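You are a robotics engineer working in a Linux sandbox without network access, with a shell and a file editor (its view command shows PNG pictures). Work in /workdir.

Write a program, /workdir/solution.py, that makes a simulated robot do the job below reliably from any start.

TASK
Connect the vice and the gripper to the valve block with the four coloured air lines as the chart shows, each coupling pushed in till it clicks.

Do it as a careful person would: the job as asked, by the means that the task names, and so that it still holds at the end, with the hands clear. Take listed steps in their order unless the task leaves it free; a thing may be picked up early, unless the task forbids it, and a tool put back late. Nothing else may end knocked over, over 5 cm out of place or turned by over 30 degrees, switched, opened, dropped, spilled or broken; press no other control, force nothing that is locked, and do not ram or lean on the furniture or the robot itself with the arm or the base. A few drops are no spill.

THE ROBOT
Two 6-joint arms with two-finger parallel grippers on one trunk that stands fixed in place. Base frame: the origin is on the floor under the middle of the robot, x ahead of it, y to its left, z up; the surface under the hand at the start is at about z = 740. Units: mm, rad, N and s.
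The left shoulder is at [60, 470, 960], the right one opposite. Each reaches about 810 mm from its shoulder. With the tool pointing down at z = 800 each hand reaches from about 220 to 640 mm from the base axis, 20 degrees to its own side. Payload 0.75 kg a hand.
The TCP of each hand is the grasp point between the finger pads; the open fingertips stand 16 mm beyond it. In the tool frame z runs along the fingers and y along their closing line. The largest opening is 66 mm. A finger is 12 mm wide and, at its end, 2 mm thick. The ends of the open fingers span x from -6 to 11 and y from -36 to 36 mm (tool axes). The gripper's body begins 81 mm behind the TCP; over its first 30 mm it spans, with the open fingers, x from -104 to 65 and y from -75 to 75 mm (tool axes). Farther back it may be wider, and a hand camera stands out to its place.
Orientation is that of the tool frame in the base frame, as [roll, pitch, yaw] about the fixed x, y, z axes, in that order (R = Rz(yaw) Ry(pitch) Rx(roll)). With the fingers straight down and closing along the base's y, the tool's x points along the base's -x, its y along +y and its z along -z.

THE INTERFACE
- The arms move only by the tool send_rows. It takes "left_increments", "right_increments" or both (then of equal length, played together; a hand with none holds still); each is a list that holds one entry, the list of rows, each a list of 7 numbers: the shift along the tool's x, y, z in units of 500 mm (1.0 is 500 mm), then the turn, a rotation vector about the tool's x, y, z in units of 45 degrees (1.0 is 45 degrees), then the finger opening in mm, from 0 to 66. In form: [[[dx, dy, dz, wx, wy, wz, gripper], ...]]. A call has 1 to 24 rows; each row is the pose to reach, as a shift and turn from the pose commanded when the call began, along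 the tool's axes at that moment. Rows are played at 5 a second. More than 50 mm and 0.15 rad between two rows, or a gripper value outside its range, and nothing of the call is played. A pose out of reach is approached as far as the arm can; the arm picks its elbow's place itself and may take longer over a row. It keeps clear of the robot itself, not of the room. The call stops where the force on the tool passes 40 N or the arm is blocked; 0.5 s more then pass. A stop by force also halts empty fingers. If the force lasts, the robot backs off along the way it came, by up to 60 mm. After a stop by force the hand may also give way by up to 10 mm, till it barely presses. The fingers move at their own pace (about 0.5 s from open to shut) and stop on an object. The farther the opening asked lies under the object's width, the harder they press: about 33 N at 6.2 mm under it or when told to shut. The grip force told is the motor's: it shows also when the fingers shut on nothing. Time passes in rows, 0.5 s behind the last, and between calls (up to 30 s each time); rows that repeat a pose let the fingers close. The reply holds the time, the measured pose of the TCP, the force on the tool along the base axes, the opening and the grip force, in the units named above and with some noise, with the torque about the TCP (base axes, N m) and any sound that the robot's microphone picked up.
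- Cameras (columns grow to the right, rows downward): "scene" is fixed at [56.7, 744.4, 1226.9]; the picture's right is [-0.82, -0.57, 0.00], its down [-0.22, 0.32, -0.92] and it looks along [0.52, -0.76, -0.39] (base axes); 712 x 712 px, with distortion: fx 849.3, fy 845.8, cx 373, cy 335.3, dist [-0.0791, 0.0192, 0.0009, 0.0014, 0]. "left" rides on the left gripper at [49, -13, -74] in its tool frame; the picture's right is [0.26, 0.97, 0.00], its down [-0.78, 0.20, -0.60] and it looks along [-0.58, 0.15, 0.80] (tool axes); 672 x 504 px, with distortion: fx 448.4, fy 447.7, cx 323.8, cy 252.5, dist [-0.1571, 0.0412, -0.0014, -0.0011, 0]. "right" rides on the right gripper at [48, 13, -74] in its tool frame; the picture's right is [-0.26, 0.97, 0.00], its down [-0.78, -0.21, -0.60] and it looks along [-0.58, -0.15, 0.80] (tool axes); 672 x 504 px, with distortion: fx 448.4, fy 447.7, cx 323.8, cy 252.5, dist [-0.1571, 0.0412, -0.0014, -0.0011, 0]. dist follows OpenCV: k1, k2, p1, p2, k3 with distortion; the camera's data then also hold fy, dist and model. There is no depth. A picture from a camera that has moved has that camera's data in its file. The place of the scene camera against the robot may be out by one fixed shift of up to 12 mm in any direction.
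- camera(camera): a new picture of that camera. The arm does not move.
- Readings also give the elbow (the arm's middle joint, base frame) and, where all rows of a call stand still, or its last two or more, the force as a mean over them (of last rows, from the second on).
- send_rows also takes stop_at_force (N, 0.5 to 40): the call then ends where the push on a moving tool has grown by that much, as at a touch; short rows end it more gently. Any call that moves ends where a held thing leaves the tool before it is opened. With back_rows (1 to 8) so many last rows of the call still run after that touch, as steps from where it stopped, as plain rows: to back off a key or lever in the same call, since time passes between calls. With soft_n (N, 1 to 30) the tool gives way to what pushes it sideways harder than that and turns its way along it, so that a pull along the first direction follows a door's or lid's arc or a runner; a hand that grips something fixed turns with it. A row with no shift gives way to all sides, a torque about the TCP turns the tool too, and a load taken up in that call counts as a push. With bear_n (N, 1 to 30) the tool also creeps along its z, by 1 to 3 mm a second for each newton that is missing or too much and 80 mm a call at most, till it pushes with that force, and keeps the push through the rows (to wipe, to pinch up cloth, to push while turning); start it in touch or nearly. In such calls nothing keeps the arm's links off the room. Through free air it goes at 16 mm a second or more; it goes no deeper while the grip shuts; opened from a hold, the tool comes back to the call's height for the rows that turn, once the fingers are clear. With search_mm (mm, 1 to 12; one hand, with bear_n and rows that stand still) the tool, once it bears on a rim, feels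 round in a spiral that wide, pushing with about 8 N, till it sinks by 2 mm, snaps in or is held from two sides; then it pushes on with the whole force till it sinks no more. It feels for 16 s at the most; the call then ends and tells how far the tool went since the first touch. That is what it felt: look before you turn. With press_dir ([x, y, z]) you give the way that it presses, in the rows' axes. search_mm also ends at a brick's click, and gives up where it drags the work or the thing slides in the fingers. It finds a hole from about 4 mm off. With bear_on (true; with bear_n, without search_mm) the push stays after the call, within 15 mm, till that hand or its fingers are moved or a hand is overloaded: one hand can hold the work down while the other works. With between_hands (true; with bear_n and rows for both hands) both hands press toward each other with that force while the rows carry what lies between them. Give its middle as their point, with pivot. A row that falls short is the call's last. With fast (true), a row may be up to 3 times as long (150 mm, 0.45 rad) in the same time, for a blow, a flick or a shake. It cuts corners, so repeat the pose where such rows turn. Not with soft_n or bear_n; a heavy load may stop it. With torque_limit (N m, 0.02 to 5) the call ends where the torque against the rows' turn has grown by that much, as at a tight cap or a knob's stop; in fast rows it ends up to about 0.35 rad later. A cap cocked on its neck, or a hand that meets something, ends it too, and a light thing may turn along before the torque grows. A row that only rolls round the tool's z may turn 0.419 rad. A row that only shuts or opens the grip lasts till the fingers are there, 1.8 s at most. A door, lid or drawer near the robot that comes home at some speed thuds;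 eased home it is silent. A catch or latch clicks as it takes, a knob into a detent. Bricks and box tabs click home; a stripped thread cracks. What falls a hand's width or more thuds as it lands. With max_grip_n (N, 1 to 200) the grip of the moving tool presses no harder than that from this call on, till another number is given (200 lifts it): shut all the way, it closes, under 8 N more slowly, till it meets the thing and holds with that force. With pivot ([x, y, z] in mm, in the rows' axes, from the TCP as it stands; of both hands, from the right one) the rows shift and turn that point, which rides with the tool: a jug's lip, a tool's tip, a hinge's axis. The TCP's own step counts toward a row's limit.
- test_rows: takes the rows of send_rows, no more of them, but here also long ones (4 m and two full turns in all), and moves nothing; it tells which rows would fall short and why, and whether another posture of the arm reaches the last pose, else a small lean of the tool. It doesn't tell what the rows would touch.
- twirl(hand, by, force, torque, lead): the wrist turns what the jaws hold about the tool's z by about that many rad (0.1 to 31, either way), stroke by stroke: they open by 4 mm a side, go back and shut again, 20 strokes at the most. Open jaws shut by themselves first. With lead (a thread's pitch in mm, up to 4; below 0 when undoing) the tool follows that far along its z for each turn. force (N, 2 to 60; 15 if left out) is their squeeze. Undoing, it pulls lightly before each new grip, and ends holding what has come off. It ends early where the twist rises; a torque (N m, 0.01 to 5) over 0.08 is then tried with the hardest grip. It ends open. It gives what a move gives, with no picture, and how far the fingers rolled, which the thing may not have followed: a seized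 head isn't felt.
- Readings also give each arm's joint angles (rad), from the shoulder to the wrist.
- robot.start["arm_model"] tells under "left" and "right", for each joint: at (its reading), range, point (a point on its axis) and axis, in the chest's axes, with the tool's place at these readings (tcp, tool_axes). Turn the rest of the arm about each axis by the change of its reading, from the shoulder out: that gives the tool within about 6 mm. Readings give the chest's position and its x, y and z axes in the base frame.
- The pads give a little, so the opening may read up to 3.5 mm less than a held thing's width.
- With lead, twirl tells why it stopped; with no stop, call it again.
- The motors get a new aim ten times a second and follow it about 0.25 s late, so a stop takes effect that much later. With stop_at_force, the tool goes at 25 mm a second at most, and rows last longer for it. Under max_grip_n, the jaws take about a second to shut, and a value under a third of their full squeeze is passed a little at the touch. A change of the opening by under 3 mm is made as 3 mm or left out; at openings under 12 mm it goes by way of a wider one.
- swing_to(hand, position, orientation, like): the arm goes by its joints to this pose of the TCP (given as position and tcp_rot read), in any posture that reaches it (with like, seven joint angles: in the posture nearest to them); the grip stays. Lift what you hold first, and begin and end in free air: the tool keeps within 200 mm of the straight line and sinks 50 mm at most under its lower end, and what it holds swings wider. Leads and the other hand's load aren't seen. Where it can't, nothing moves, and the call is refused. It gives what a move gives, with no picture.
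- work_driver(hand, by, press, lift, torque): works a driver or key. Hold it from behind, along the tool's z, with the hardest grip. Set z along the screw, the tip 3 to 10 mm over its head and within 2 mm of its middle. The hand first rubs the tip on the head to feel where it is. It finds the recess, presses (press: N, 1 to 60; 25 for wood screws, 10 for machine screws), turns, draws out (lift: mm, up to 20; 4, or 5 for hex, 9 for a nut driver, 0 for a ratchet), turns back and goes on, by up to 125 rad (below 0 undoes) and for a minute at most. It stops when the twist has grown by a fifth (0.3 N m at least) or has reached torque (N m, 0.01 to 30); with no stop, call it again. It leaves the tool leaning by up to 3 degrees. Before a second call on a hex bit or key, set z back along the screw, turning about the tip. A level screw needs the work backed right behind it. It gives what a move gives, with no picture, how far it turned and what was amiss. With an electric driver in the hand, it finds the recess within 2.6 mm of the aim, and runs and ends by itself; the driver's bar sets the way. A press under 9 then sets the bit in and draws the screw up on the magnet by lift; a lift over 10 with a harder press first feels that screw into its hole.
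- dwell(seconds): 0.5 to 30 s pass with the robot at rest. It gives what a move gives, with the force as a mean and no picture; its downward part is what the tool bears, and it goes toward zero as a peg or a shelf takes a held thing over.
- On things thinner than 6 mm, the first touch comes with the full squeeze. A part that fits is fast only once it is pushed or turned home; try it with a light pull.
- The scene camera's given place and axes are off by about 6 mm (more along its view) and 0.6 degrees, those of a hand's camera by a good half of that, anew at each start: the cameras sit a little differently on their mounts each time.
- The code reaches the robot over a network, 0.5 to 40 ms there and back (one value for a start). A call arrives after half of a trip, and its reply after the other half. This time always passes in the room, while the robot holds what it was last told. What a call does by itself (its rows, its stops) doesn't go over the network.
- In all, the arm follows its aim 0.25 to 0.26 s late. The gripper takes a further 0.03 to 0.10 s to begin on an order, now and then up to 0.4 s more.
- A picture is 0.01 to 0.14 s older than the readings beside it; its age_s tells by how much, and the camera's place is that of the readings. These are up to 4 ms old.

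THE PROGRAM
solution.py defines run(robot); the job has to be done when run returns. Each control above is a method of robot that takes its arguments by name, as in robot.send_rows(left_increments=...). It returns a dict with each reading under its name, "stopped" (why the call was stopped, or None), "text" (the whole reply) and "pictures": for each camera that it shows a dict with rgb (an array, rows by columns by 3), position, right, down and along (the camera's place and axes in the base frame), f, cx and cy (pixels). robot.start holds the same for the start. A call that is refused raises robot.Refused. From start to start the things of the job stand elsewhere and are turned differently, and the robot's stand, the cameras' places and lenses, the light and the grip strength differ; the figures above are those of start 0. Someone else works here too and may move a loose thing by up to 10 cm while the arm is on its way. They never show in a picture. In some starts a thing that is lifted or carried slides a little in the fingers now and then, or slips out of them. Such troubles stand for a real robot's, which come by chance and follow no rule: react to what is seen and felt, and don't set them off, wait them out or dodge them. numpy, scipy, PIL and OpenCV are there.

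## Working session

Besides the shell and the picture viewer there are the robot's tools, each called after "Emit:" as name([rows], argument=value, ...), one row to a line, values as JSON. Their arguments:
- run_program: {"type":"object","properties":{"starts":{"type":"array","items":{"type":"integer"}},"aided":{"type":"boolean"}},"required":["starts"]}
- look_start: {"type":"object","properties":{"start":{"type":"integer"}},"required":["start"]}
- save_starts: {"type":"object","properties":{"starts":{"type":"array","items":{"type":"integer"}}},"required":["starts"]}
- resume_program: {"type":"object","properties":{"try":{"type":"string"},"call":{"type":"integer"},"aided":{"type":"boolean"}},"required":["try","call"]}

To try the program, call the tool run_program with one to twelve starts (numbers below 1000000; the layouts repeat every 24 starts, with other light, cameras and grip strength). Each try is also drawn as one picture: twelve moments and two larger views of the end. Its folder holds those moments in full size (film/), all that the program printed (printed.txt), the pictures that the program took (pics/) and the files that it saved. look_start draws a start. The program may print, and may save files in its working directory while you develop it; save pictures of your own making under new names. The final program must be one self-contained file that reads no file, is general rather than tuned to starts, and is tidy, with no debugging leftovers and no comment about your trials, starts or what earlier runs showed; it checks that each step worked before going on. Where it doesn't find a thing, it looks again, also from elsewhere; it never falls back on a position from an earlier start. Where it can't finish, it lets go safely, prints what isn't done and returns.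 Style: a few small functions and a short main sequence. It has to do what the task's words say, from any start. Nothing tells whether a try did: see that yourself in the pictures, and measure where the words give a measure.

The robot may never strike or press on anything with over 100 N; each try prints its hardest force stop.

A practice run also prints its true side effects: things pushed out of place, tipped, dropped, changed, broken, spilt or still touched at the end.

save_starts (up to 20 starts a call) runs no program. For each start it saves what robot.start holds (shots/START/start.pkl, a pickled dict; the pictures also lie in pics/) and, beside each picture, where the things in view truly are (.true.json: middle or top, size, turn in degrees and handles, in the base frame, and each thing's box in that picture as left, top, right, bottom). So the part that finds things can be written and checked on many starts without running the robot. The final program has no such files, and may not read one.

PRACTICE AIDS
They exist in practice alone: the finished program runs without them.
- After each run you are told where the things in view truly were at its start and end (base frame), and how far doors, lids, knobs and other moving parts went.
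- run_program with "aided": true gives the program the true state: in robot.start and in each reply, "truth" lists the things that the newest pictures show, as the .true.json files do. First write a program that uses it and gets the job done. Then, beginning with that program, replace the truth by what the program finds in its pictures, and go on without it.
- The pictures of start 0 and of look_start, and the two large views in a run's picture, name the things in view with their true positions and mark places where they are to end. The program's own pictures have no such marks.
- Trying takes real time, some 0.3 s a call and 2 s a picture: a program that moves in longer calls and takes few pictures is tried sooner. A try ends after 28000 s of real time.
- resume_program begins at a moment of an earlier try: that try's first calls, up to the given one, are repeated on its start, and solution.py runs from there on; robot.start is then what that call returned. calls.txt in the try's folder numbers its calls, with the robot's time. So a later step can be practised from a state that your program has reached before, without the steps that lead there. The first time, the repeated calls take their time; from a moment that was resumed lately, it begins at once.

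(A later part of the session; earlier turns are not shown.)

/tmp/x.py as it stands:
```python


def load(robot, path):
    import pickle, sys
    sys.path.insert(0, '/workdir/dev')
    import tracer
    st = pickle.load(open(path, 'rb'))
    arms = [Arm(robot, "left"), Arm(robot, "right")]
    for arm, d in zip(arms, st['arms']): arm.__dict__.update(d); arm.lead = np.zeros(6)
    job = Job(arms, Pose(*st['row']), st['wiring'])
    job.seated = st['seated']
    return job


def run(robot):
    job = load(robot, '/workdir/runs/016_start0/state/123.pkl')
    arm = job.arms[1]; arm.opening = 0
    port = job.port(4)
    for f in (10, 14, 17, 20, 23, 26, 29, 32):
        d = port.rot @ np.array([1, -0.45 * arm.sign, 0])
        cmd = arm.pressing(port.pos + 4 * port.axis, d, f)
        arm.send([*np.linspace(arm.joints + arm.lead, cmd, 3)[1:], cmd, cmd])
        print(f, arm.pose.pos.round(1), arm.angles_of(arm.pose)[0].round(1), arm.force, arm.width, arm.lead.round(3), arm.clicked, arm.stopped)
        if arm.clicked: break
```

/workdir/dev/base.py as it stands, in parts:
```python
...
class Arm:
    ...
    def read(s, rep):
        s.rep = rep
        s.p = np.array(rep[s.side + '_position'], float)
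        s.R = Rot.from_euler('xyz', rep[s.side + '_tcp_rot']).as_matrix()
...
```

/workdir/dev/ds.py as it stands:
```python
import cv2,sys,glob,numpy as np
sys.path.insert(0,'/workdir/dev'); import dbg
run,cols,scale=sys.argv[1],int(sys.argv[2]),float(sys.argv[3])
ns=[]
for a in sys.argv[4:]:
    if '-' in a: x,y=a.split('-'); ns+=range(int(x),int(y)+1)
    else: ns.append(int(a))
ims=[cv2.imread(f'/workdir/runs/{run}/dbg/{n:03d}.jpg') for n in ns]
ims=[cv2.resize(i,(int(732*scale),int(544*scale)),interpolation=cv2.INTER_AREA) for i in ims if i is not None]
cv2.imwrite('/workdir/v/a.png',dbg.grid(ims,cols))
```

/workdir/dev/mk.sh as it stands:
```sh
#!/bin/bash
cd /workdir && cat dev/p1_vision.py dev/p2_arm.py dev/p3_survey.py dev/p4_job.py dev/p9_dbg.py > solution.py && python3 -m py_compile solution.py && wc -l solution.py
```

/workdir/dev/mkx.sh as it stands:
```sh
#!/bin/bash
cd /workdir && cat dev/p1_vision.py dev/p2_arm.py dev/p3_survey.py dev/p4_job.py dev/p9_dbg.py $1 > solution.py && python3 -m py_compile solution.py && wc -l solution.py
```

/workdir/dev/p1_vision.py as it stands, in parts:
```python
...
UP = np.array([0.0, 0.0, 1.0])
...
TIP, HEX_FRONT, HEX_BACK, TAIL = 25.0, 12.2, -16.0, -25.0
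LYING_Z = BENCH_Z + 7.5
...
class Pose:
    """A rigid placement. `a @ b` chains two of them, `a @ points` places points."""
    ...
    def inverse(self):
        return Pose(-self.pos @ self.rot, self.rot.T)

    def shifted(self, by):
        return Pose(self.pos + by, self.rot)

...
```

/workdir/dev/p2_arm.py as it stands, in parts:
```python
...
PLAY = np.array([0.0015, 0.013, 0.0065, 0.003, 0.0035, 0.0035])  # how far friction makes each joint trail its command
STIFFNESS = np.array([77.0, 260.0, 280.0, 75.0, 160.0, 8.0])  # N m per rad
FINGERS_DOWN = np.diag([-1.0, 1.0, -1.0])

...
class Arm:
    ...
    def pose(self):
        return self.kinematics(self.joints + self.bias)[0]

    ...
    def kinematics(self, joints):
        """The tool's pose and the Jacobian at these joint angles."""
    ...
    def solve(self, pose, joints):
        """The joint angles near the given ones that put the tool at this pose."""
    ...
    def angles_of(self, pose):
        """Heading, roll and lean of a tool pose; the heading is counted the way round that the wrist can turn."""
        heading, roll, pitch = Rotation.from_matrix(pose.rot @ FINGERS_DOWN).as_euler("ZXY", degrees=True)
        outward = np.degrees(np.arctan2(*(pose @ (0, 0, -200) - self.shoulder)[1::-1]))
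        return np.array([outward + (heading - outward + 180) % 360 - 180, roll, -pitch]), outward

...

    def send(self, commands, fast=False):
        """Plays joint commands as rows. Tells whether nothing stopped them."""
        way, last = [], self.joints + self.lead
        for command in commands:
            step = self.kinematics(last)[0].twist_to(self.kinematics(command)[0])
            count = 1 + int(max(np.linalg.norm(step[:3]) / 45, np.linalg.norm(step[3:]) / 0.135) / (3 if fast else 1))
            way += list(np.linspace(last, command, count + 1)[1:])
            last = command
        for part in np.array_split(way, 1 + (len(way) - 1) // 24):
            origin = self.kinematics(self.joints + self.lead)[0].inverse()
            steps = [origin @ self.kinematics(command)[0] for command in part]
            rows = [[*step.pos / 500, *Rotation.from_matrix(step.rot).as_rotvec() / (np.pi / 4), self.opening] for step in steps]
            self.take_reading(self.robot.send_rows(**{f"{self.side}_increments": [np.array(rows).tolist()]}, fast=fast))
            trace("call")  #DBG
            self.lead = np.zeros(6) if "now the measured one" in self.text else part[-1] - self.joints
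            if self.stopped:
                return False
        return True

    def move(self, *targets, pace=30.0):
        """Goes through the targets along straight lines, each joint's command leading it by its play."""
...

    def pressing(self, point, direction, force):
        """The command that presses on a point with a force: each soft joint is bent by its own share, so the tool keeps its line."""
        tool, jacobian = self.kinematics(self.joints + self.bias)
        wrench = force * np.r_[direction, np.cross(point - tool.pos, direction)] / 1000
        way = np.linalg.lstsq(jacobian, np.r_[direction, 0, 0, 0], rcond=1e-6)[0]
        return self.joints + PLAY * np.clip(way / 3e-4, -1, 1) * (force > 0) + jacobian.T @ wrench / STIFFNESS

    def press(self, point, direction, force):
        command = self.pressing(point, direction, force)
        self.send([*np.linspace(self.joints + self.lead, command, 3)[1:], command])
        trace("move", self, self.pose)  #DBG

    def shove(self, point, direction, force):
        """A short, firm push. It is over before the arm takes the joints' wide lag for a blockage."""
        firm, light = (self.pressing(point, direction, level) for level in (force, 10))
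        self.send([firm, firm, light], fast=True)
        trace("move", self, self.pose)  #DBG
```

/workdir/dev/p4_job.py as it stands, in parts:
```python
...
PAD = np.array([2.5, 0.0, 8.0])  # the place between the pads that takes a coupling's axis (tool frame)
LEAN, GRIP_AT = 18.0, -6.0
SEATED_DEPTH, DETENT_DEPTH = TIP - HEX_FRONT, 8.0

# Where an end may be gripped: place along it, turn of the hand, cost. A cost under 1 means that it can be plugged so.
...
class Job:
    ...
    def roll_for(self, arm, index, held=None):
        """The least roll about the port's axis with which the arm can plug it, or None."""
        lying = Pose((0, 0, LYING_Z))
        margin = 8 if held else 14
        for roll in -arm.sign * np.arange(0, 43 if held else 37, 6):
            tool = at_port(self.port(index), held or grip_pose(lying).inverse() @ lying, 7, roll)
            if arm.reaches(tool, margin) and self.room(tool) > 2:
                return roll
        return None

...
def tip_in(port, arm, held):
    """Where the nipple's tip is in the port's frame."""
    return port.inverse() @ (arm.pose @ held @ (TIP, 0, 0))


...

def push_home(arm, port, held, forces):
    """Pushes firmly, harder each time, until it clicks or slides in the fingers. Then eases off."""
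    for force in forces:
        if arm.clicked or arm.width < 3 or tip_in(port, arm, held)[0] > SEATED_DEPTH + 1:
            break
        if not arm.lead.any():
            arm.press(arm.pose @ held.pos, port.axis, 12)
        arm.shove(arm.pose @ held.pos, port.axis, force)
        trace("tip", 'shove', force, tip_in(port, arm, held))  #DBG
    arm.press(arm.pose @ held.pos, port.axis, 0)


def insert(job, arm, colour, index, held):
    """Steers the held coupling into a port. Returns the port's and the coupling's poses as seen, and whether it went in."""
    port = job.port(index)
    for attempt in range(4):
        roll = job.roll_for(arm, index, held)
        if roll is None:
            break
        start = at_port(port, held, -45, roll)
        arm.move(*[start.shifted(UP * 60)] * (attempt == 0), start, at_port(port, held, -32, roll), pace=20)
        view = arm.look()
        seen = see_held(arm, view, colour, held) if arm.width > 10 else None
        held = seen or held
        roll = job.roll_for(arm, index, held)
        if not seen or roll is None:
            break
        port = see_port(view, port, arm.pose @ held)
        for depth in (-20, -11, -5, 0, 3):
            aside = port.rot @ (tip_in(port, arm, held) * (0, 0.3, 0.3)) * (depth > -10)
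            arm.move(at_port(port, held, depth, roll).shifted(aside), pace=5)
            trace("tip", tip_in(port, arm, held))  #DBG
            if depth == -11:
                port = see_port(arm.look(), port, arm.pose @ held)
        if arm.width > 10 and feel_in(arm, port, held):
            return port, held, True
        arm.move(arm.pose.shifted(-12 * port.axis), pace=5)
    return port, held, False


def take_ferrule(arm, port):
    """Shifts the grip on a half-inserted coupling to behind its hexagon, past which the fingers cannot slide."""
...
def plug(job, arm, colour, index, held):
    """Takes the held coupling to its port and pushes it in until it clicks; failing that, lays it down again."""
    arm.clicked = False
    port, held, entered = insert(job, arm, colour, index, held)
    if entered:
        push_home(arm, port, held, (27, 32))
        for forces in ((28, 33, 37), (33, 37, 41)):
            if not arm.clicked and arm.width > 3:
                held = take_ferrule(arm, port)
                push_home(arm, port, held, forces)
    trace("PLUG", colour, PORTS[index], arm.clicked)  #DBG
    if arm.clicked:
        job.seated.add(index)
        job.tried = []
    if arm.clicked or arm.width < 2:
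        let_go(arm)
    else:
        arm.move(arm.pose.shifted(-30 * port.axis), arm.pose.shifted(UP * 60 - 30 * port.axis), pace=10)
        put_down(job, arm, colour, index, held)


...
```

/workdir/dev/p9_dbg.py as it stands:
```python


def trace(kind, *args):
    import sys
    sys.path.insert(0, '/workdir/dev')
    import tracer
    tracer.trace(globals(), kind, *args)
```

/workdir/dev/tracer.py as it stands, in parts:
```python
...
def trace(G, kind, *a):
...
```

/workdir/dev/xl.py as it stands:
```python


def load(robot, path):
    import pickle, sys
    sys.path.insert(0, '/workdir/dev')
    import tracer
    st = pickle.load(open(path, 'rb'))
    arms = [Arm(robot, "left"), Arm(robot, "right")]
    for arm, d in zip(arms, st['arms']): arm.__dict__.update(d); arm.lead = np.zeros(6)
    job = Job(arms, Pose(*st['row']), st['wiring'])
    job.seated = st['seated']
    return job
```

Emit:
resume_program(try="016_start0", call=162)

```text
start 0: the program ran to its end; ended at 328 s after 8 calls; force stops 1, the hardest at 40 N; side effects: al yellow line b is still touched; picture: runs/018_start0/film.png
truly, at the start (base frame, mm): blue air line middle [469.0, 235.0, 744.0]; blue coupling middle [417.0, 100.0, 747.0], turned 53.0 degrees; blue coupling middle [465.0, 90.0, 747.0], turned 92.0 degrees; yellow air line middle [363.0, -189.0, 744.0]; yellow coupling middle [312.0, -61.0, 747.0], turned 19.0 degrees; yellow coupling middle [356.0, -39.0, 747.0], turned 98.0 degrees; red air line middle [424.0, -206.0, 746.0]; red coupling middle [467.0, -72.0, 747.0], turned 161.0 degrees; red coupling middle [489.0, -79.0, 747.0], turned 154.0 degrees; green air line middle [409.0, 307.0, 744.0]; green coupling middle [325.0, 190.0,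 747.0], turned 82.0 degrees; green coupling middle [368.0, 169.0, 747.0], turned 51.0 degrees
truly, at the end (base frame, mm): blue air line middle [483.0, 434.0, 744.0]; blue coupling middle [450.0, 296.0, 747.0], turned 32.0 degrees; blue coupling middle [493.0, 288.0, 747.0], turned 121.0 degrees; yellow air line middle [371.0, -15.0, 754.0]; yellow coupling middle [455.0, 108.0, 747.0], turned -54.0 degrees; yellow coupling middle [533.0, -20.0, 783.0], turned 106.0 degrees; red air line middle [479.0, -427.0, 744.0]; red coupling middle [440.0, -286.0, 747.0], turned 135.0 degrees; red coupling middle [492.0, -287.0, 747.0], turned 155.0 degrees; green air line middle [385.0, 429.0, 744.0]; green coupling middle [336.0, 293.0, 747.0], turned 132.0 degrees; green coupling middle [393.0, 283.0, 747.0], turned 49.0 degrees; air line chart middle [824.0, 77.0, 873.0], turned -96.0 degrees
10 [522.6 -24.7 794.3] [ 0.6 12.7 16.6] [-4.5  1.3  3.2] 15.4 [-0.  0. -0. -0. -0. -0.] False None
14 [522.7 -24.7 794.2] [ 0.5 13.  16.4] [-9.3 -1.9  4. ] 15.4 [-0.  0. -0. -0. -0. -0.] False None
17 [522.7 -24.8 794.2] [ 0.5 13.  16.3] [-20.8 -11.4   2.2] 15.4 [-0.1  0.  -0.  -0.  -0.  -0. ] False None
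20 [522.7 -24.7 794. ] [ 0.6 13.  16.3] [-24.4 -13.2   1.2] 15.4 [-0.1 -0.  -0.  -0.  -0.  -0. ] False None
23 [523.  -24.8 794. ] [ 0.9 13.2 16. ] [-24.7 -12.4   0.9] 15.4 [-0.1 -0.  -0.  -0.  -0.  -0. ] False None
26 [523.2 -25.1 794.3] [ 0.9 13.1 15.9] [-33.5 -20.7  -1.4] 15.4 [-0.1 -0.  -0.  -0.  -0.  -0. ] False None
29 [522.9 -24.7 794.4] [ 1.  12.8 15.9] [-4.  -3.4  0.5] 15.4 [0. 0. 0. 0. 0. 0.] False stopped in row 2 (right hand): the force on the tool passed its limit at 40 N (the readings are from after the stop); the commanded pose is now the measured one
32 [527.4 -25.6 794.4] [ 1.6 13.4 16.6] [-18.8  -3.8  -4.1] 15.4 [-0.1 -0.  -0.  -0.  -0.  -0. ] True None
```

```bash
cd /workdir; cat > dev/x6.py <<'EOF'


def run(robot):
    job = load(robot, '/workdir/runs/016_start0/state/123.pkl')
    arm = job.arms[1]; arm.opening = 0
    port = job.port(4)
    point = port.pos + 4 * port.axis
    dx, dy = np.abs(point - arm.shoulder)[:2] / 1000
    for f in (14, 18, 20, 22, 24, 26, 28, 30, 32):
        side = max(0, (f * dy - 8.5) / dx)
        d = port.rot @ np.array([1, -side / f * arm.sign, 0])
        cmd = arm.pressing(point, d, f)
        tool, J = arm.kinematics(arm.joints + arm.bias)
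        tw = np.linalg.solve(J, np.r_[np.cross(port.axis, tool.pos - point), port.axis]) * np.radians(5)
        arm.send([*np.linspace(arm.joints + arm.lead, cmd, 3)[1:], cmd + tw, cmd - tw, cmd + tw, cmd - tw, cmd])
        print(f, round(side), arm.pose.pos.round(1), arm.angles_of(arm.pose)[0].round(1), arm.force, arm.width, (arm.lead * 100).round(1), arm.clicked, arm.stopped)
        if arm.clicked: break
EOF
cat dev/xl.py dev/x6.py > /tmp/x.py; dev/mkx.sh /tmp/x.py
```

```text
1215 solution.py
```

Emit:
resume_program(try="016_start0", call=162)

```text
start 0: the program ran to its end; ended at 338 s after 9 calls; force stops 4, the hardest at 40 N; side effects: al yellow line b is still touched; picture: runs/019_start0/film.png
truly, at the start (base frame, mm): blue air line middle [469.0, 235.0, 744.0]; blue coupling middle [417.0, 100.0, 747.0], turned 53.0 degrees; blue coupling middle [465.0, 90.0, 747.0], turned 92.0 degrees; yellow air line middle [363.0, -189.0, 744.0]; yellow coupling middle [312.0, -61.0, 747.0], turned 19.0 degrees; yellow coupling middle [356.0, -39.0, 747.0], turned 98.0 degrees; red air line middle [424.0, -206.0, 746.0]; red coupling middle [467.0, -72.0, 747.0], turned 161.0 degrees; red coupling middle [489.0, -79.0, 747.0], turned 154.0 degrees; green air line middle [409.0, 307.0, 744.0]; green coupling middle [325.0, 190.0, 747.0], turned 82.0 degrees; green coupling middle [368.0, 169.0, 747.0], turned 51.0 degrees
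truly, at the end (base frame, mm): blue air line middle [483.0, 434.0, 744.0]; blue coupling middle [450.0, 296.0, 747.0], turned 32.0 degrees; blue coupling middle [493.0, 288.0, 747.0], turned 121.0 degrees; yellow air line middle [367.0, -14.0, 753.0]; yellow coupling middle [455.0, 107.0, 747.0], turned -51.0 degrees; yellow coupling middle [526.0, -19.0, 781.0], turned -87.0 degrees; red air line middle [479.0, -427.0, 744.0]; red coupling middle [440.0, -286.0, 747.0], turned 135.0 degrees; red coupling middle [492.0, -287.0, 747.0], turned 155.0 degrees; green air line middle [385.0, 429.0, 744.0]; green coupling middle [336.0, 293.0, 747.0], turned 132.0 degrees; green coupling middle [393.0, 283.0, 747.0], turned 49.0 degrees; air line chart middle [824.0, 77.0, 873.0], turned -96.0 degrees
14 0 [524.1 -24.4 790.4] [ 0.6 12.1 16.6] [-1.6 11.   3.6] 15.4 [-8.2 -1.5  1.2 -1.8 -2.3  0.4] False None
18 0 [527.9 -24.1 788.4] [ 0.6 12.4 17.1] [-1.4 14.2  3.1] 13.3 [-10.4  -0.7  -0.7  -2.3  -0.4   0.5] False None
20 1 [531.2 -23.6 787. ] [ 0.4 12.7 17.2] [-8.9  7.5  4.1] 13.3 [-10.8  -0.9  -0.5  -2.9  -1.2   0.2] False None
22 3 [535.1 -23.4 785.9] [-0.3 13.  17.4] [-6.  11.6  3.7] 13.3 [-10.9  -1.4   0.   -2.3  -2.3  -1.2] False None
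24 5 [535.6 -22.8 785.3] [-0.8 12.5 17.4] [-10.5   6.3   5.8] 13.3 [-11.5  -1.3  -0.3  -1.6  -3.8  -1.4] False None
26 7 [533.6 -22.6 786.3] [-0.8 12.4 17.1] [-10.6 -10.8  -1.7] 13.3 [0. 0. 0. 0. 0. 0.] False stopped in row 3 (right hand): the force on the tool passed its limit at 40 N (the readings are from after the stop); the commanded pose is now the measured one
28 8 [534.8 -22.1 785.9] [-0.8 11.7 16.9] [5.9 7.2 4.5] 13.3 [0. 0. 0. 0. 0. 0.] False stopped in row 10 (right hand): the force on the tool passed its limit at 40 N (the readings are from after the stop); the commanded pose is now the measured one
30 10 [534.3 -22.3 786.6] [-0.8 10.1 16.7] [-3.6 -4.4 -0.1] 13.3 [0. 0. 0. 0. 0. 0.] False stopped in row 7 (right hand): the force on the tool passed its limit at 40 N (the readings are from after the stop); the commanded pose is now the measured one
32 12 [534.7 -22.  786.5] [-0.7  9.2 17. ] [8.6 9.6 3.3] 13.3 [0. 0. 0. 0. 0. 0.] False stopped in row 6 (right hand): the force on the tool passed its limit at 40 N (the readings are from after the stop); the commanded pose is now the measured one
```

```bash
cd /workdir; cat > dev/x6.py <<'EOF'


def run(robot):
    job = load(robot, '/workdir/runs/016_start0/state/123.pkl')
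    arm = job.arms[1]; arm.opening = 0
    port = job.port(4)
    point = port.pos + 4 * port.axis
    dx, dy = np.abs(point - arm.shoulder)[:2] / 1000
    for f in (14, 20, 22, 24, 26, 28, 30, 32, 34):
        side = max(0, (f * dy - 9.0) / dx)
        d = port.rot @ np.array([1, -side / f * arm.sign, 0])
        cmd = arm.pressing(point, d, f)
        arm.send([*np.linspace(arm.joints + arm.lead, cmd, 3)[1:], cmd, cmd])
        print(f, round(side), arm.pose.pos.round(1), arm.angles_of(arm.pose)[0].round(1), arm.force, arm.width, (arm.lead * 100).round(1), arm.clicked, arm.stopped)
        if arm.clicked: break
EOF
cat dev/xl.py dev/x6.py > /tmp/x.py; dev/mkx.sh /tmp/x.py
```

```text
1213 solution.py
```

Emit:
resume_program(try="016_start0", call=162)

```text
start 0: the program ran to its end; ended at 324 s after 4 calls; force stops 0; side effects: al yellow line b is still touched; picture: runs/020_start0/film.png
truly, at the start (base frame, mm): blue air line middle [469.0, 235.0, 744.0]; blue coupling middle [417.0, 100.0, 747.0], turned 53.0 degrees; blue coupling middle [465.0, 90.0, 747.0], turned 92.0 degrees; yellow air line middle [363.0, -189.0, 744.0]; yellow coupling middle [312.0, -61.0, 747.0], turned 19.0 degrees; yellow coupling middle [356.0, -39.0, 747.0], turned 98.0 degrees; red air line middle [424.0, -206.0, 746.0]; red coupling middle [467.0, -72.0, 747.0], turned 161.0 degrees; red coupling middle [489.0, -79.0, 747.0], turned 154.0 degrees; green air line middle [409.0, 307.0, 744.0]; green coupling middle [325.0, 190.0, 747.0], turned 82.0 degrees; green coupling middle [368.0, 169.0, 747.0], turned 51.0 degrees
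truly, at the end (base frame, mm): blue air line middle [483.0, 434.0, 744.0]; blue coupling middle [450.0, 296.0, 747.0], turned 32.0 degrees; blue coupling middle [493.0, 288.0, 747.0], turned 121.0 degrees; yellow air line middle [371.0, -15.0, 754.0]; yellow coupling middle [456.0, 108.0, 747.0], turned -54.0 degrees; yellow coupling middle [533.0, -20.0, 783.0], turned 103.0 degrees; red air line middle [479.0, -427.0, 744.0]; red coupling middle [440.0, -286.0, 747.0], turned 135.0 degrees; red coupling middle [492.0, -287.0, 747.0], turned 155.0 degrees; green air line middle [385.0, 429.0, 744.0]; green coupling middle [336.0, 293.0, 747.0], turned 132.0 degrees; green coupling middle [393.0, 283.0, 747.0], turned 49.0 degrees; air line chart middle [824.0, 77.0, 873.0], turned -96.0 degrees
14 0 [522.4 -25.4 794.4] [ 0.5 12.7 16.6] [-21.2  -8.1  -0.3] 15.4 [-8.1  0.7 -1.9 -2.5 -0.6  0.5] False None
20 0 [523.2 -25.2 793.2] [ 0.4 13.1 16.6] [-14.1   4.7   3.9] 15.4 [-11.6   0.2  -2.4  -3.4  -0.5   0.7] False None
22 2 [523.4 -25.2 793.3] [ 0.3 13.2 16.6] [-22.   -2.9   2.3] 15.4 [-11.8   0.2  -2.5  -2.9  -1.5  -0.2] False None
24 4 [527.2 -25.6 794. ] [ 0.4 13.6 17.1] [-23.4  -4.3  -2. ] 15.4 [-11.3  -0.2  -2.4  -3.1  -0.9   0.2] True None
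```

```bash
cd /workdir; cat > dev/x6.py <<'EOF'


def run(robot):
    job = load(robot, '/workdir/runs/016_start13/state/650.pkl')
    arm = job.arms[1]; arm.opening = 0
    port = job.port(3)
    point = port.pos + 4 * port.axis
    dx, dy = np.abs(point - arm.shoulder)[:2] / 1000
    for f in (14, 18, 20, 22, 24, 26, 28, 30, 32, 34):
        side = max(0, (f * dy - 9.6) / dx)
        d = port.rot @ np.array([1, -side / f * arm.sign, 0])
        cmd = arm.pressing(point, d, f)
        arm.send([*np.linspace(arm.joints + arm.lead, cmd, 3)[1:], cmd, cmd])
        print(f, round(side), arm.pose.pos.round(1), arm.angles_of(arm.pose)[0].round(1), arm.force, arm.width, (arm.lead * 100).round(1), arm.clicked, arm.stopped)
        if arm.clicked: break
EOF
cat dev/xl.py dev/x6.py > /tmp/x.py; dev/mkx.sh /tmp/x.py;  awk '/^state 650/,/^state 690/' runs/016_start13/log.txt | grep -E "tip|held|ring" | cut -c1-100
```

```text
1213 solution.py
  pic 118 held [-3.7  0.2 13.1] hpr[ 179.6  -16.6 -178.4] 0.77
  pic 119 ring [1.4 0.8 0.2] 0.7
tip [-20.1   1.   -0.1]
tip [-12.    0.   -0.6]
  pic 120 ring [-0.2 -0.  -0.1] 0.88
tip [-4.1  0.9  0.3]
tip [-0.1 -0.3  0.5]
tip [ 1.9  0.3 -0.2]
tip 5 [ 3.2  0.7 -0.1]
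tip 10 [ 4.1  0.8 -0.4]
tip 14 [7.6 0.9 0.4]
tip shove 27 [9.1 0.1 0.9]
tip shove 32 [9.7 0.3 0.7]
tip shove 28 [ 6.8 -2.9  0.6]
tip shove 33 [ 7.8 -0.3  0.4]
tip shove 37 [12.6  2.1 -0.1]
```

Emit:
resume_program(try="016_start13", call=675)

```text
start 13: the program ran to its end; ended at 1176 s after 4 calls; force stops 4, the hardest at 40 N; side effects: al red line a is still touched; picture: runs/021_start13/film.png
truly, at the start (base frame, mm): blue air line middle [417.0, 303.0, 744.0]; blue coupling middle [335.0, 186.0, 747.0], turned 52.0 degrees; blue coupling middle [377.0, 163.0, 747.0], turned 55.0 degrees; yellow air line middle [314.0, -56.0, 745.0]; yellow coupling middle [316.0, 89.0, 747.0], turned -5.0 degrees; yellow coupling middle [364.0, 80.0, 747.0], turned 5.0 degrees; red air line middle [344.0, -131.0, 744.0]; red coupling middle [333.0, 13.0, 747.0], turned 109.0 degrees; red coupling middle [381.0, 8.0, 747.0], turned 80.0 degrees; green air line middle [237.0, 367.0, 744.0]; green coupling middle [240.0, 223.0, 747.0], turned 119.0 degrees; green coupling middle [287.0, 232.0, 747.0], turned 88.0 degrees
truly, at the end (base frame, mm): blue air line middle [403.0, 465.0, 744.0]; blue coupling middle [397.0, 323.0, 747.0], turned 105.0 degrees; blue coupling middle [415.0, 325.0, 747.0], turned 50.0 degrees; yellow air line middle [321.0, 171.0, 782.0]; yellow coupling middle [433.0, 274.0, 781.0], turned -26.0 degrees; yellow coupling middle [433.0, 31.0, 782.0], turned 75.0 degrees; red air line middle [293.0, -21.0, 757.0]; red coupling middle [433.0, 70.0, 783.0], turned 97.0 degrees; red coupling middle [407.0, -163.0, 747.0], turned 42.0 degrees; green air line middle [321.0, 207.0, 790.0]; green coupling middle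 [381.0, 207.0, 754.0], turned -137.0 degrees; green coupling middle [432.0, 111.0, 782.0], turned -103.0 degrees; air line chart middle [723.0, -14.0, 873.0], turned -107.0 degrees
14 0 [422.1  70.8 794.5] [ 1.2 11.4 16.7] [-24.2 -16.9   3.3] 15.2 [-9.9 -1.   2.4 -3.1 -3.  -0.3] False None
18 0 [422.5  71.7 794.5] [ 1.  11.1 16.4] [-29.2 -18.1   4. ] 15.2 [-12.5  -1.    1.9  -3.7  -3.3  -0.5] False None
20 3 [422.8  72.2 794.2] [ 0.8 11.  16.2] [-29.6 -20.5   2.9] 15.2 [-12.4  -0.6   0.2  -3.9  -2.6  -1.6] False None
22 6 [427.2  72.  793.9] [ 1.2 10.8 16.5] [-29.2 -19.9   0.8] 15.2 [-11.9  -1.4   0.8  -3.6  -2.9  -1.1] True None
```

```bash
cd /workdir; awk '/^state 690/,/^state 813/' runs/016_start13/log.txt | cut -c1-200 | head -120
```

```text
state 690 red
    mv r t=1197.3 [ 262. -200. 1063.] [ 89.  -0. -24.] err [-2.5 -3.1  3.8] 1.3 F[5.5 8.4 2. ] w66.1
  pic 121 over [([410.0, -163.0, 748.0], -40, 1.0)]
WORK right red [ 409.8 -162.9  747.5] hpr[-40.   0.   0.] gripper CLOSE 0
    mv r t=1204.9 [ 375. -134.  842.] [-40.   0.   8.] err [-0.1 -0.3 -2. ] 0.4 F[0.7 1.1 2.7] w66.1
  pic 122 lying [ 409.2 -161.   746.3] hpr[-38.2  -0.9   1.5] 0.98 [ 407.2 -159.   750.6] hpr[-38.5   1.8   8.6] 0.97
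grip 0.0 0.0 True [-3.2 -0.  12.7] hpr[-180.  -18. -180.] best plug 0.0
    mv r t=1207.7 [ 398. -153.  778.] [-38.  -0.  18.] err [-0.8 -0.4 -0.7] 0.2 F[-0.2 -0.9  3.1] w28.1
  pic 123 lying [ 409.3 -160.1  747.6] hpr[-38.3  -0.8   0.5] 0.95
    mv r t=1208.9 [ 402. -154.  767.] [-38.   0.  18.] err [1.1 1.6 0.9] 0.3 F[-4.8 -4.9  2.4] w28.1
    mv r t=1210.0 [ 404. -156.  760.] [-38.   0.  18.] err [-0.2  0.1  0.4] 0.1 F[-0.1  1.7  1.9] w28.1
gripped 15.2 32.8
    mv r t=1213.7 [ 398. -151.  849.] [-38.  -0.  18.] err [-0.  -1.2 -3. ] 0.2 F[ 0.   0.7 -5.8] w15.2
    mv r t=1217.2 [ 382. -174.  795.] [ 1. -0. 18.] err [-0.2  1.1  2.2] 0.2 F[-4.1 -4.5  1.6] w13.3
  pic 124 held [-2.3  0.3 18.8] hpr[ 179.3  -12.1 -146.1] 0.76
  pic 125 ring [ 0.8  1.6 -0.1] 0.78
    mv r t=1218.8 [ 396. -172.  801.] [ 0. -0. 12.] err [-0.1  0.7  1. ] 0.4 F[-4.4 -5.1  1.8] w13.3
tip [-20.    0.8   1.2]
    mv r t=1219.9 [ 405. -172.  801.] [ 0. -0. 12.] err [-0.4 -0.6 -0.7] 0.4 F[-5.9 -4.3  1.1] w13.3
tip [-11.5  -0.6  -0.9]
  pic 126 ring [0.1 0.5 0.2] 0.72
    mv r t=1221.2 [ 411. -172.  801.] [ 0. -0. 12.] err [ 0.5 -0.7  0.2] 0.5 F[-5.  -3.6  1.9] w13.3
tip [-4.6 -1.  -0.2]
    mv r t=1222.2 [ 416. -172.  801.] [ 0. -0. 12.] err [-0.7  0.4  0.6] 0.2 F[-5.3 -4.7  1.7] w13.3
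tip [-0.7  0.1  0.6]
    mv r t=1223.1 [ 419. -171.  801.] [ 0. -0. 12.] err [-0.9  0.4 -0.7] 0.3 F[-8.1 -6.5  3.2] w13.3
tip [ 2.1  0.3 -0.5]
    mv r t=1224.2 [ 420. -171.  801.] [-0.  0. 12.] err [0. 0. 0.] 0.0 F[-6.7 -1.7  2.9] w13.3
tip 5 [ 3.9  0.6 -0.6]
    mv r t=1225.3 [ 424. -171.  801.] [ 0.  0. 12.] err [0. 0. 0.] 0.0 F[-14.   -3.9   1.1] w13.3
tip 10 [7.3 0.6 0.3]
    mv r t=1226.5 [ 424. -171.  801.] [ 0.  0. 12.] err [0. 0. 0.] 0.0 F[-22.   -7.1   1.5] w13.3
tip 14 [ 7.8  1.1 -0.2]
    mv r t=1227.6 [ 428. -171.  803.] [ 0.  1. 12.] err [0. 0. 0.] 0.0 F[-13.   -3.7   2.1] w13.3
tip shove 27 [11.7  0.7  1.8]
    mv r t=1229.1 [ 440. -173.  808.] [ 0.  1. 13.] err [0. 0. 0.] 0.0 F[-2.2 -2.5 -0.4] w0.0 stopped in row 3 (right hand): the held thing left the tool; the commanded pose is now the measured one
tip shove 32 [23.9 -1.5  7.6]
    mv r t=1230.2 [ 440. -173.  808.] [ 0.  1. 13.] err [0. 0. 0.] 0.0 F[-0.9 -1.7 -0.5] w0.0
PLUG red gripper CLOSE False
    mv r t=1232.8 [ 430. -174.  852.] [ 0.  1. 13.] err [-1.3 -2.9 -4.5] 0.8 F[ 4.   3.6 -4.3] w28.1
state 718 red
    mv r t=1238.2 [ 262. -200. 1063.] [ 89.  -0. -24.] err [-1.2  0.7  1.9] 1.1 F[ 1.1  2.5 -4.1] w66.1
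  pic 127 over []
    mv r t=1242.0 [ 290. -380. 1010.] [40.  0. -0.] err [-2.2 -0.   0.1] 0.6 F[5.  3.1 1.3] w66.1
    mv l t=1246.0 [ 256.  300. 1063.] [-87.   0. -24.] err [ 2.4 -0.  -2.7] 1.2 F[-2.9  5.  -4.6] w65.7
  pic 128 over []
    mv l t=1248.4 [ 253.  470. 1063.] [-87.   0. -24.] err [-2.9 -1.8 -0.5] 1.6 F[ 4.  -2.2  3.7] w65.7
  pic 129 over []
    mv l t=1252.0 [ 290.  380. 1010.] [-40.   0.  -0.] err [ 2.9  1.7 -4.6] 1.0 F[ 2.6 -0.7  3.6] w65.7
    mv r t=1255.8 [ 264. -370. 1063.] [ 89.  -0. -24.] err [ 0.5 -1.1  0.5] 0.3 F[ 1.5  1.1 -3. ] w66.1
  pic 130 over []
    mv r t=1259.0 [ 206. -101. 1013.] [ 51.   0. -20.] err [ 0.6 -1.4 -5.4] 1.2 F[-2.8 -8.1 -2.4] w66.1
  pic 131 over []
    mv r t=1262.2 [ 290. -380. 1010.] [40.  0. -0.] err [-2.5  2.5  0.4] 1.2 F[5.8 2.5 2.1] w66.1
    mv l t=1264.8 [ 202.  199. 1013.] [-49.   0. -20.] err [-0.2  1.3 -1.5] 1.3 F[-2.5  7.2 -2.4] w65.7
  pic 132 over []
    mv l t=1267.4 [ 310.  370. 1043.] [-14.   0. -20.] err [ 0.3 -1.4 -1.5] 1.2 F[-6.2  1.7 -2.7] w65.7
  pic 133 over []
    mv l t=1270.2 [ 290.  380. 1010.] [-40.   0.  -0.] err [-0.2 -0.5  3.3] 1.3 F[ 5.9 -2.6  2.9] w65.7
    mv r t=1273.0 [ 318. -270. 1043.] [ 16.   0. -20.] err [ 2.3 -0.2 -4.7] 0.9 F[-6.1 -4.4 -3. ] w66.1
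  pic 134 over []
HAUL 1.15 right [228.2 -68.2 760.2] hpr[ -33.5   17.6 -167.4] [ 352.9 -164.8  760.2] hpr[   3.6   17.6 -167.4]
    mv r t=1281.3 [234. -84. 872.] [143. -12.  18.] err [ 0.4 -1.6 -2.3] 0.6 F[-4.5 -4.9 -0.1] w28.1
    mv r t=1283.7 [231. -76. 781.] [143. -12.  18.] err [2.5 1.  1.3] 0.4 F[-2.2 -4.6  2.8] w28.1
    mv r t=1284.8 [229. -71. 769.] [143. -12.  18.] err [-0.1  0.6  1.1] 0.1 F[-2.2 -3.9  3.3] w28.1
    mv r t=1285.9 [228. -68. 761.] [143. -12.  18.] err [ 0.3 -1.2  0.1] 0.1 F[-1.5 -5.8  6.4] w28.1
gripped 4.9 32.5
    mv r t=1292.3 [ 353. -165.  890.] [180. -12.  18.] err [-6.4  5.2 -1. ] 0.5 F[-5.7 -1.2 -0.8] w4.9
    mv r t=1294.8 [ 353. -165.  763.] [180. -12.  18.] err [ 2.  -0.7  1.4] 0.3 F[-4.4 -1.3  4. ] w4.9
    mv r t=1297.7 [ 369. -174.  806.] [180. -12.  18.] err [ 0.3 -1.3 -1.9] 0.2 F[ 1.   2.2 -4.9] w27.7
state 748 red
    mv r t=1304.8 [ 262. -200. 1063.] [ 89.  -0. -24.] err [ 1.6 -2.1 -0.6] 0.5 F[-3.6 -7.4 -4.1] w65.7
  pic 135 over []
    mv r t=1308.6 [ 290. -380. 1010.] [40.  0. -0.] err [-2.7  0.8  2.4] 1.1 F[5.9 1.6 1.4] w65.7
    mv l t=1312.3 [ 256.  300. 1063.] [-87.   0. -24.] err [-0.4  0.2 -4.5] 1.3 F[-2.9  5.3 -3.2] w65.7
  pic 136 over []
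    mv l t=1314.8 [ 253.  470. 1063.] [-87.   0. -24.] err [-0.8 -0.2  1.1] 1.5 F[ 4.1 -2.9  3.2] w65.7
  pic 137 over []
    mv l t=1318.4 [ 290.  380. 1010.] [-40.   0.  -0.] err [ 0.5  0.6 -3.6] 1.2 F[0.1 0.8 2. ] w65.7
    mv r t=1322.1 [ 264. -370. 1063.] [ 89.  -0. -24.] err [ 0.4 -2.2  0.2] 0.5 F[ 1.6  0.6 -4.1] w65.7
  pic 138 over []
    mv r t=1325.3 [ 206. -101. 1013.] [ 51.   0. -20.] err [ 1.1  1.  -5.9] 0.9 F[-4.3 -9.  -3.4] w65.7
  pic 139 over []
    mv r t=1328.6 [ 290. -380. 1010.] [40.  0. -0.] err [-2.9  0.6  1. ] 1.2 F[6.3 2.8 1.4] w65.7
    mv l t=1331.1 [ 202.  199. 1013.] [-49.   0. -20.] err [ 1.4  0.8 -1.3] 0.7 F[-3.2  6.2 -3.1] w65.7
  pic 140 over []
    mv l t=1333.7 [ 310.  370. 1043.] [-14.   0. -20.] err [ 0.2 -0.9 -0.9] 0.8 F[-6.   1.  -2.8] w65.7
  pic 141 over []
    mv l t=1336.5 [ 290.  380. 1010.] [-40.   0.  -0.] err [ 0.2 -1.3  3. ] 0.9 F[ 5.2 -2.3  3.1] w65.7
    mv r t=1339.3 [ 318. -270. 1043.] [ 16.   0. -20.] err [ 2.8 -0.4 -3.4] 1.0 F[-6.2 -3.5 -3.4] w65.7
  pic 142 over []
HAUL 0.59 right [ 317.8 -184.6  758.6] hpr[-22.  18. 180.] [ 352.3 -199.6  758.6] hpr[-14.3  18.  180. ]
    mv r t=1347.5 [ 331. -190.  871.] [158.   0.  18.] err [-0.8  1.  -0.1] 0.2 F[-6.  -4.6  0.3] w27.7
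    mv r t=1349.9 [ 324. -187.  780.] [158.   0.  18.] err [0.9 1.1 1.3] 0.3 F[1.6 0.9 3.3] w27.7
    mv r t=1351.0 [ 320. -186.  767.] [158.   0.  18.] err [ 0.7 -0.6 -0.4] 0.2 F[0.5 0.4 3.4] w27.7
    mv r t=1352.1 [ 318. -185.  760.] [158.   0.  18.] err [-0.4 -0.1 -0.6] 0.1 F[ 1.5 -0.3  2.2] w27.7
gripped 3.8 33.0
    mv r t=1356.8 [ 352. -200.  889.] [166.   0.  18.] err [-1.   1.1 -1.2] 0.2 F[-6.2 -2.9  0. ] w3.8
    mv r t=1359.3 [ 352. -200.  762.] [166.   0.  18.] err [0.5 0.9 2.1] 0.3 F[-1.1  0.   3.3] w3.8
    mv r t=1362.2 [ 366. -202.  806.] [166.  -0.  18.] err [ 0.5 -1.5 -1.2] 0.3 F[ 0.4  1.1 -6.7] w27.7
state 779 red
    mv r t=1368.2 [ 262. -200. 1063.] [ 89.  -0. -24.] err [-0.4 -1.1  0.4] 0.3 F[-3.2 -7.5 -3.8] w65.7
  pic 143 over [([426.0, -119.0, 748.0], 42, 1.0)]
WORK right red [ 425.6 -118.9  747.5] hpr[42.  0.  0.] gripper CLOSE 0
    mv r t=1372.4 [ 394. -151.  842.] [46.  0.  8.] err [-0.3  1.2  0.3] 0.4 F[0.1 0.5 2.6] w65.7
  pic 144 lying [ 425.6 -119.8  745.1] hpr[43.2 -1.7 -1.9] 1.0 [ 423.2 -121.8  749.8] hpr[43.1  0.7  7.3] 0.97
grip 0.2 0.2 True [-6.1  0.  15.6] hpr[ 180.  -18. -168.] best plug 0.2
    mv r t=1375.8 [ 408. -127.  778.] [ 43. -12.  18.] err [ 0.7 -0.7 -0.7] 0.4 F[-4.5 -4.9  4.5] w27.7
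  pic 145 lying [ 426.  -120.1  746.4] hpr[44.  -1.4  4. ] 0.98
    mv r t=1377.0 [ 413. -126.  767.] [ 44. -12.  18.] err [1.3 0.7 1. ] 0.5 F[-4.3 -3.5  2.3] w27.7
    mv r t=1378.2 [ 416. -126.  760.] [ 44. -12.  18.] err [-1.1  0.2  0. ] 0.1 F[-5.7 -6.3  5.9] w27.7
gripped 13.3 32.3
    mv r t=1381.8 [ 407. -127.  849.] [ 43. -12.  18.] err [-0.8 -0.  -2.8] 0.7 F[ 1.5  0.9 -6.1] w13.3
    mv r t=1385.5 [ 379. -171.  797.] [  0. -12.  18.] err [2.6 3.3 3.2] 1.0 F[-5.1 -5.   1.1] w13.3
  pic 146 held [-7.  -0.3 15.2] hpr[-179.5  -16.8 -150.3] 0.83
  pic 147 ring [ 1.5  2.  -0.3] 0.82
    mv r t=1387.1 [ 392. -171.  795.] [ 1.  0. 17.] err [0.3 0.4 0.1] 0.4 F[ 5.2  5.9 -3.9] w13.3
tip [-19.8   0.4  -0.1]
    mv r t=1388.2 [ 401. -171.  795.] [ 1.  0. 17.] err [-1.2 -0.5  0.2] 0.4 F[-5.6 -5.7  1.2] w13.3
tip [-12.2  -0.3   0.3]
```

```bash
cd /workdir; python3 dev/ds.py 016_start13 3 0.7 124 127 131 134 135 142
```

```text
(no output)
```

View /workdir/v/a.png

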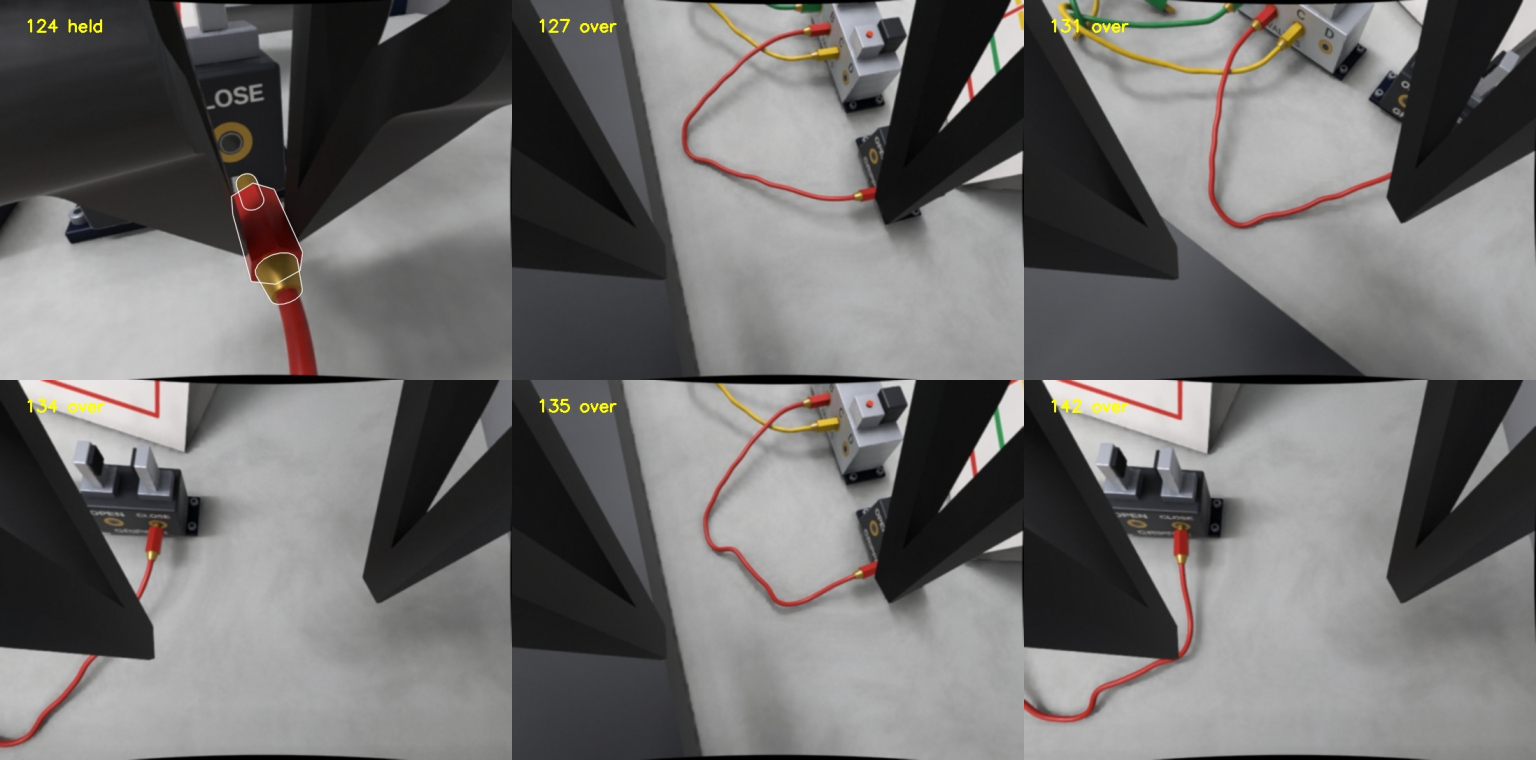

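```bash
cd /workdir; python3 - <<'EOF'
import re
p='dev/p2_arm.py'; s=open(p).read()
a=s.index("    def pressing(self"); 
s=s[:a]+'''    def press(self, point, direction, force):
        """Presses on a point: each soft joint is bent by its own share, so the tool keeps its line.

        What the waist cannot give without counting as blocked is made up by pressing a little aslant."""
        tool, jacobian = self.kinematics(self.joints + self.bias)
        ahead, aside = (jacobian.T @ np.r_[way, np.cross(point - tool.pos, way)] / 1000 for way in (direction, np.cross(UP, direction)))
        excess = force * ahead[0] - np.clip(force * ahead[0], -WAIST_TORQUE, WAIST_TORQUE)
        turning = np.linalg.lstsq(jacobian, np.r_[direction, 0, 0, 0], rcond=1e-6)[0]
        command = self.joints + PLAY * np.clip(turning / 3e-4, -1, 1) * (force > 0) + (force * ahead - excess * aside / aside[0]) / STIFFNESS
        self.send([(self.joints + self.lead + command) / 2] + [command] * (3 if force > 16 else 2))
        trace("move", self, self.pose)  #DBG
'''
s=s.replace("FINGERS_DOWN = np","WAIST_TORQUE = 9.5  # N m\nFINGERS_DOWN = np")
s=s.replace("def send(self, commands, fast=False):","def send(self, commands):").replace(" / (3 if fast else 1))",")").replace(", fast=fast))","))")
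open(p,'w').write(s)

p='dev/p4_job.py'; s=open(p).read()
a=s.index("def push_home("); b=s.index("def insert(")
s=s[:a]+'''def push_home(arm, port, held, forces):
    """Pushes firmly, harder each time, until it clicks or slides in the fingers. Then eases off."""
    for force in forces:
        if arm.clicked or arm.width < 3 or tip_in(port, arm, held)[0] > SEATED_DEPTH + 2:
            break
        arm.press(arm.pose @ held @ (TIP - 4, 0, 0), port.axis, force)
        trace("tip", 'push', force, tip_in(port, arm, held))  #DBG
        if arm.stopped and "force" in arm.stopped:
            break
    arm.press(arm.pose @ held.pos, port.axis, 0)


'''+s[b:]
a=s.index("    if entered:\n        push_home"); b=s.index('    trace("PLUG"')
s=s[:a]+'''    if entered:
        push_home(arm, port, held, (18, 20, 22, 24))
        for forces in ((12, 19, 22, 24, 26, 28), (12, 21, 24, 27, 29, 31), (12, 23, 26, 29, 32, 35)):
            if not arm.clicked:
                held = take_ferrule(arm, port)
                push_home(arm, port, held, forces)
'''+s[b:]
s=s.replace("arm.move(arm.pose.shifted(-30 * port.axis), arm.pose.shifted(UP * 60 - 30 * port.axis), pace=10)","arm.move(arm.pose.shifted(-40 * port.axis), arm.pose.shifted(UP * 60 - 40 * port.axis), pace=10)")
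s=s.replace('''        lying = Pose((0, 0, LYING_Z))
        margin = 8 if held else 14
''','''        lying = Pose((0, 0, LYING_Z))
        margin = 8 if held else 14
        if abs((self.port(index).inverse() @ arm.shoulder)[1]) > LONGEST_LEVER:
            return None
''')
s=s.replace("LEAN, GRIP_AT = 18.0, -6.0\n","LEAN, GRIP_AT = 18.0, -6.0\nLONGEST_LEVER = 515.0  # an arm cannot push firmly along a line that passes farther from its shoulder\n")
open(p,'w').write(s)
EOF
grep -n "stopped" dev/p2_arm.py; dev/mk.sh
```

```text
35:        self.width, self.stopped, self.text = float(value("width")), reply["stopped"], reply["text"]
91:        """Plays joint commands as rows. Tells whether nothing stopped them."""
105:            if self.stopped:
1184 solution.py
```

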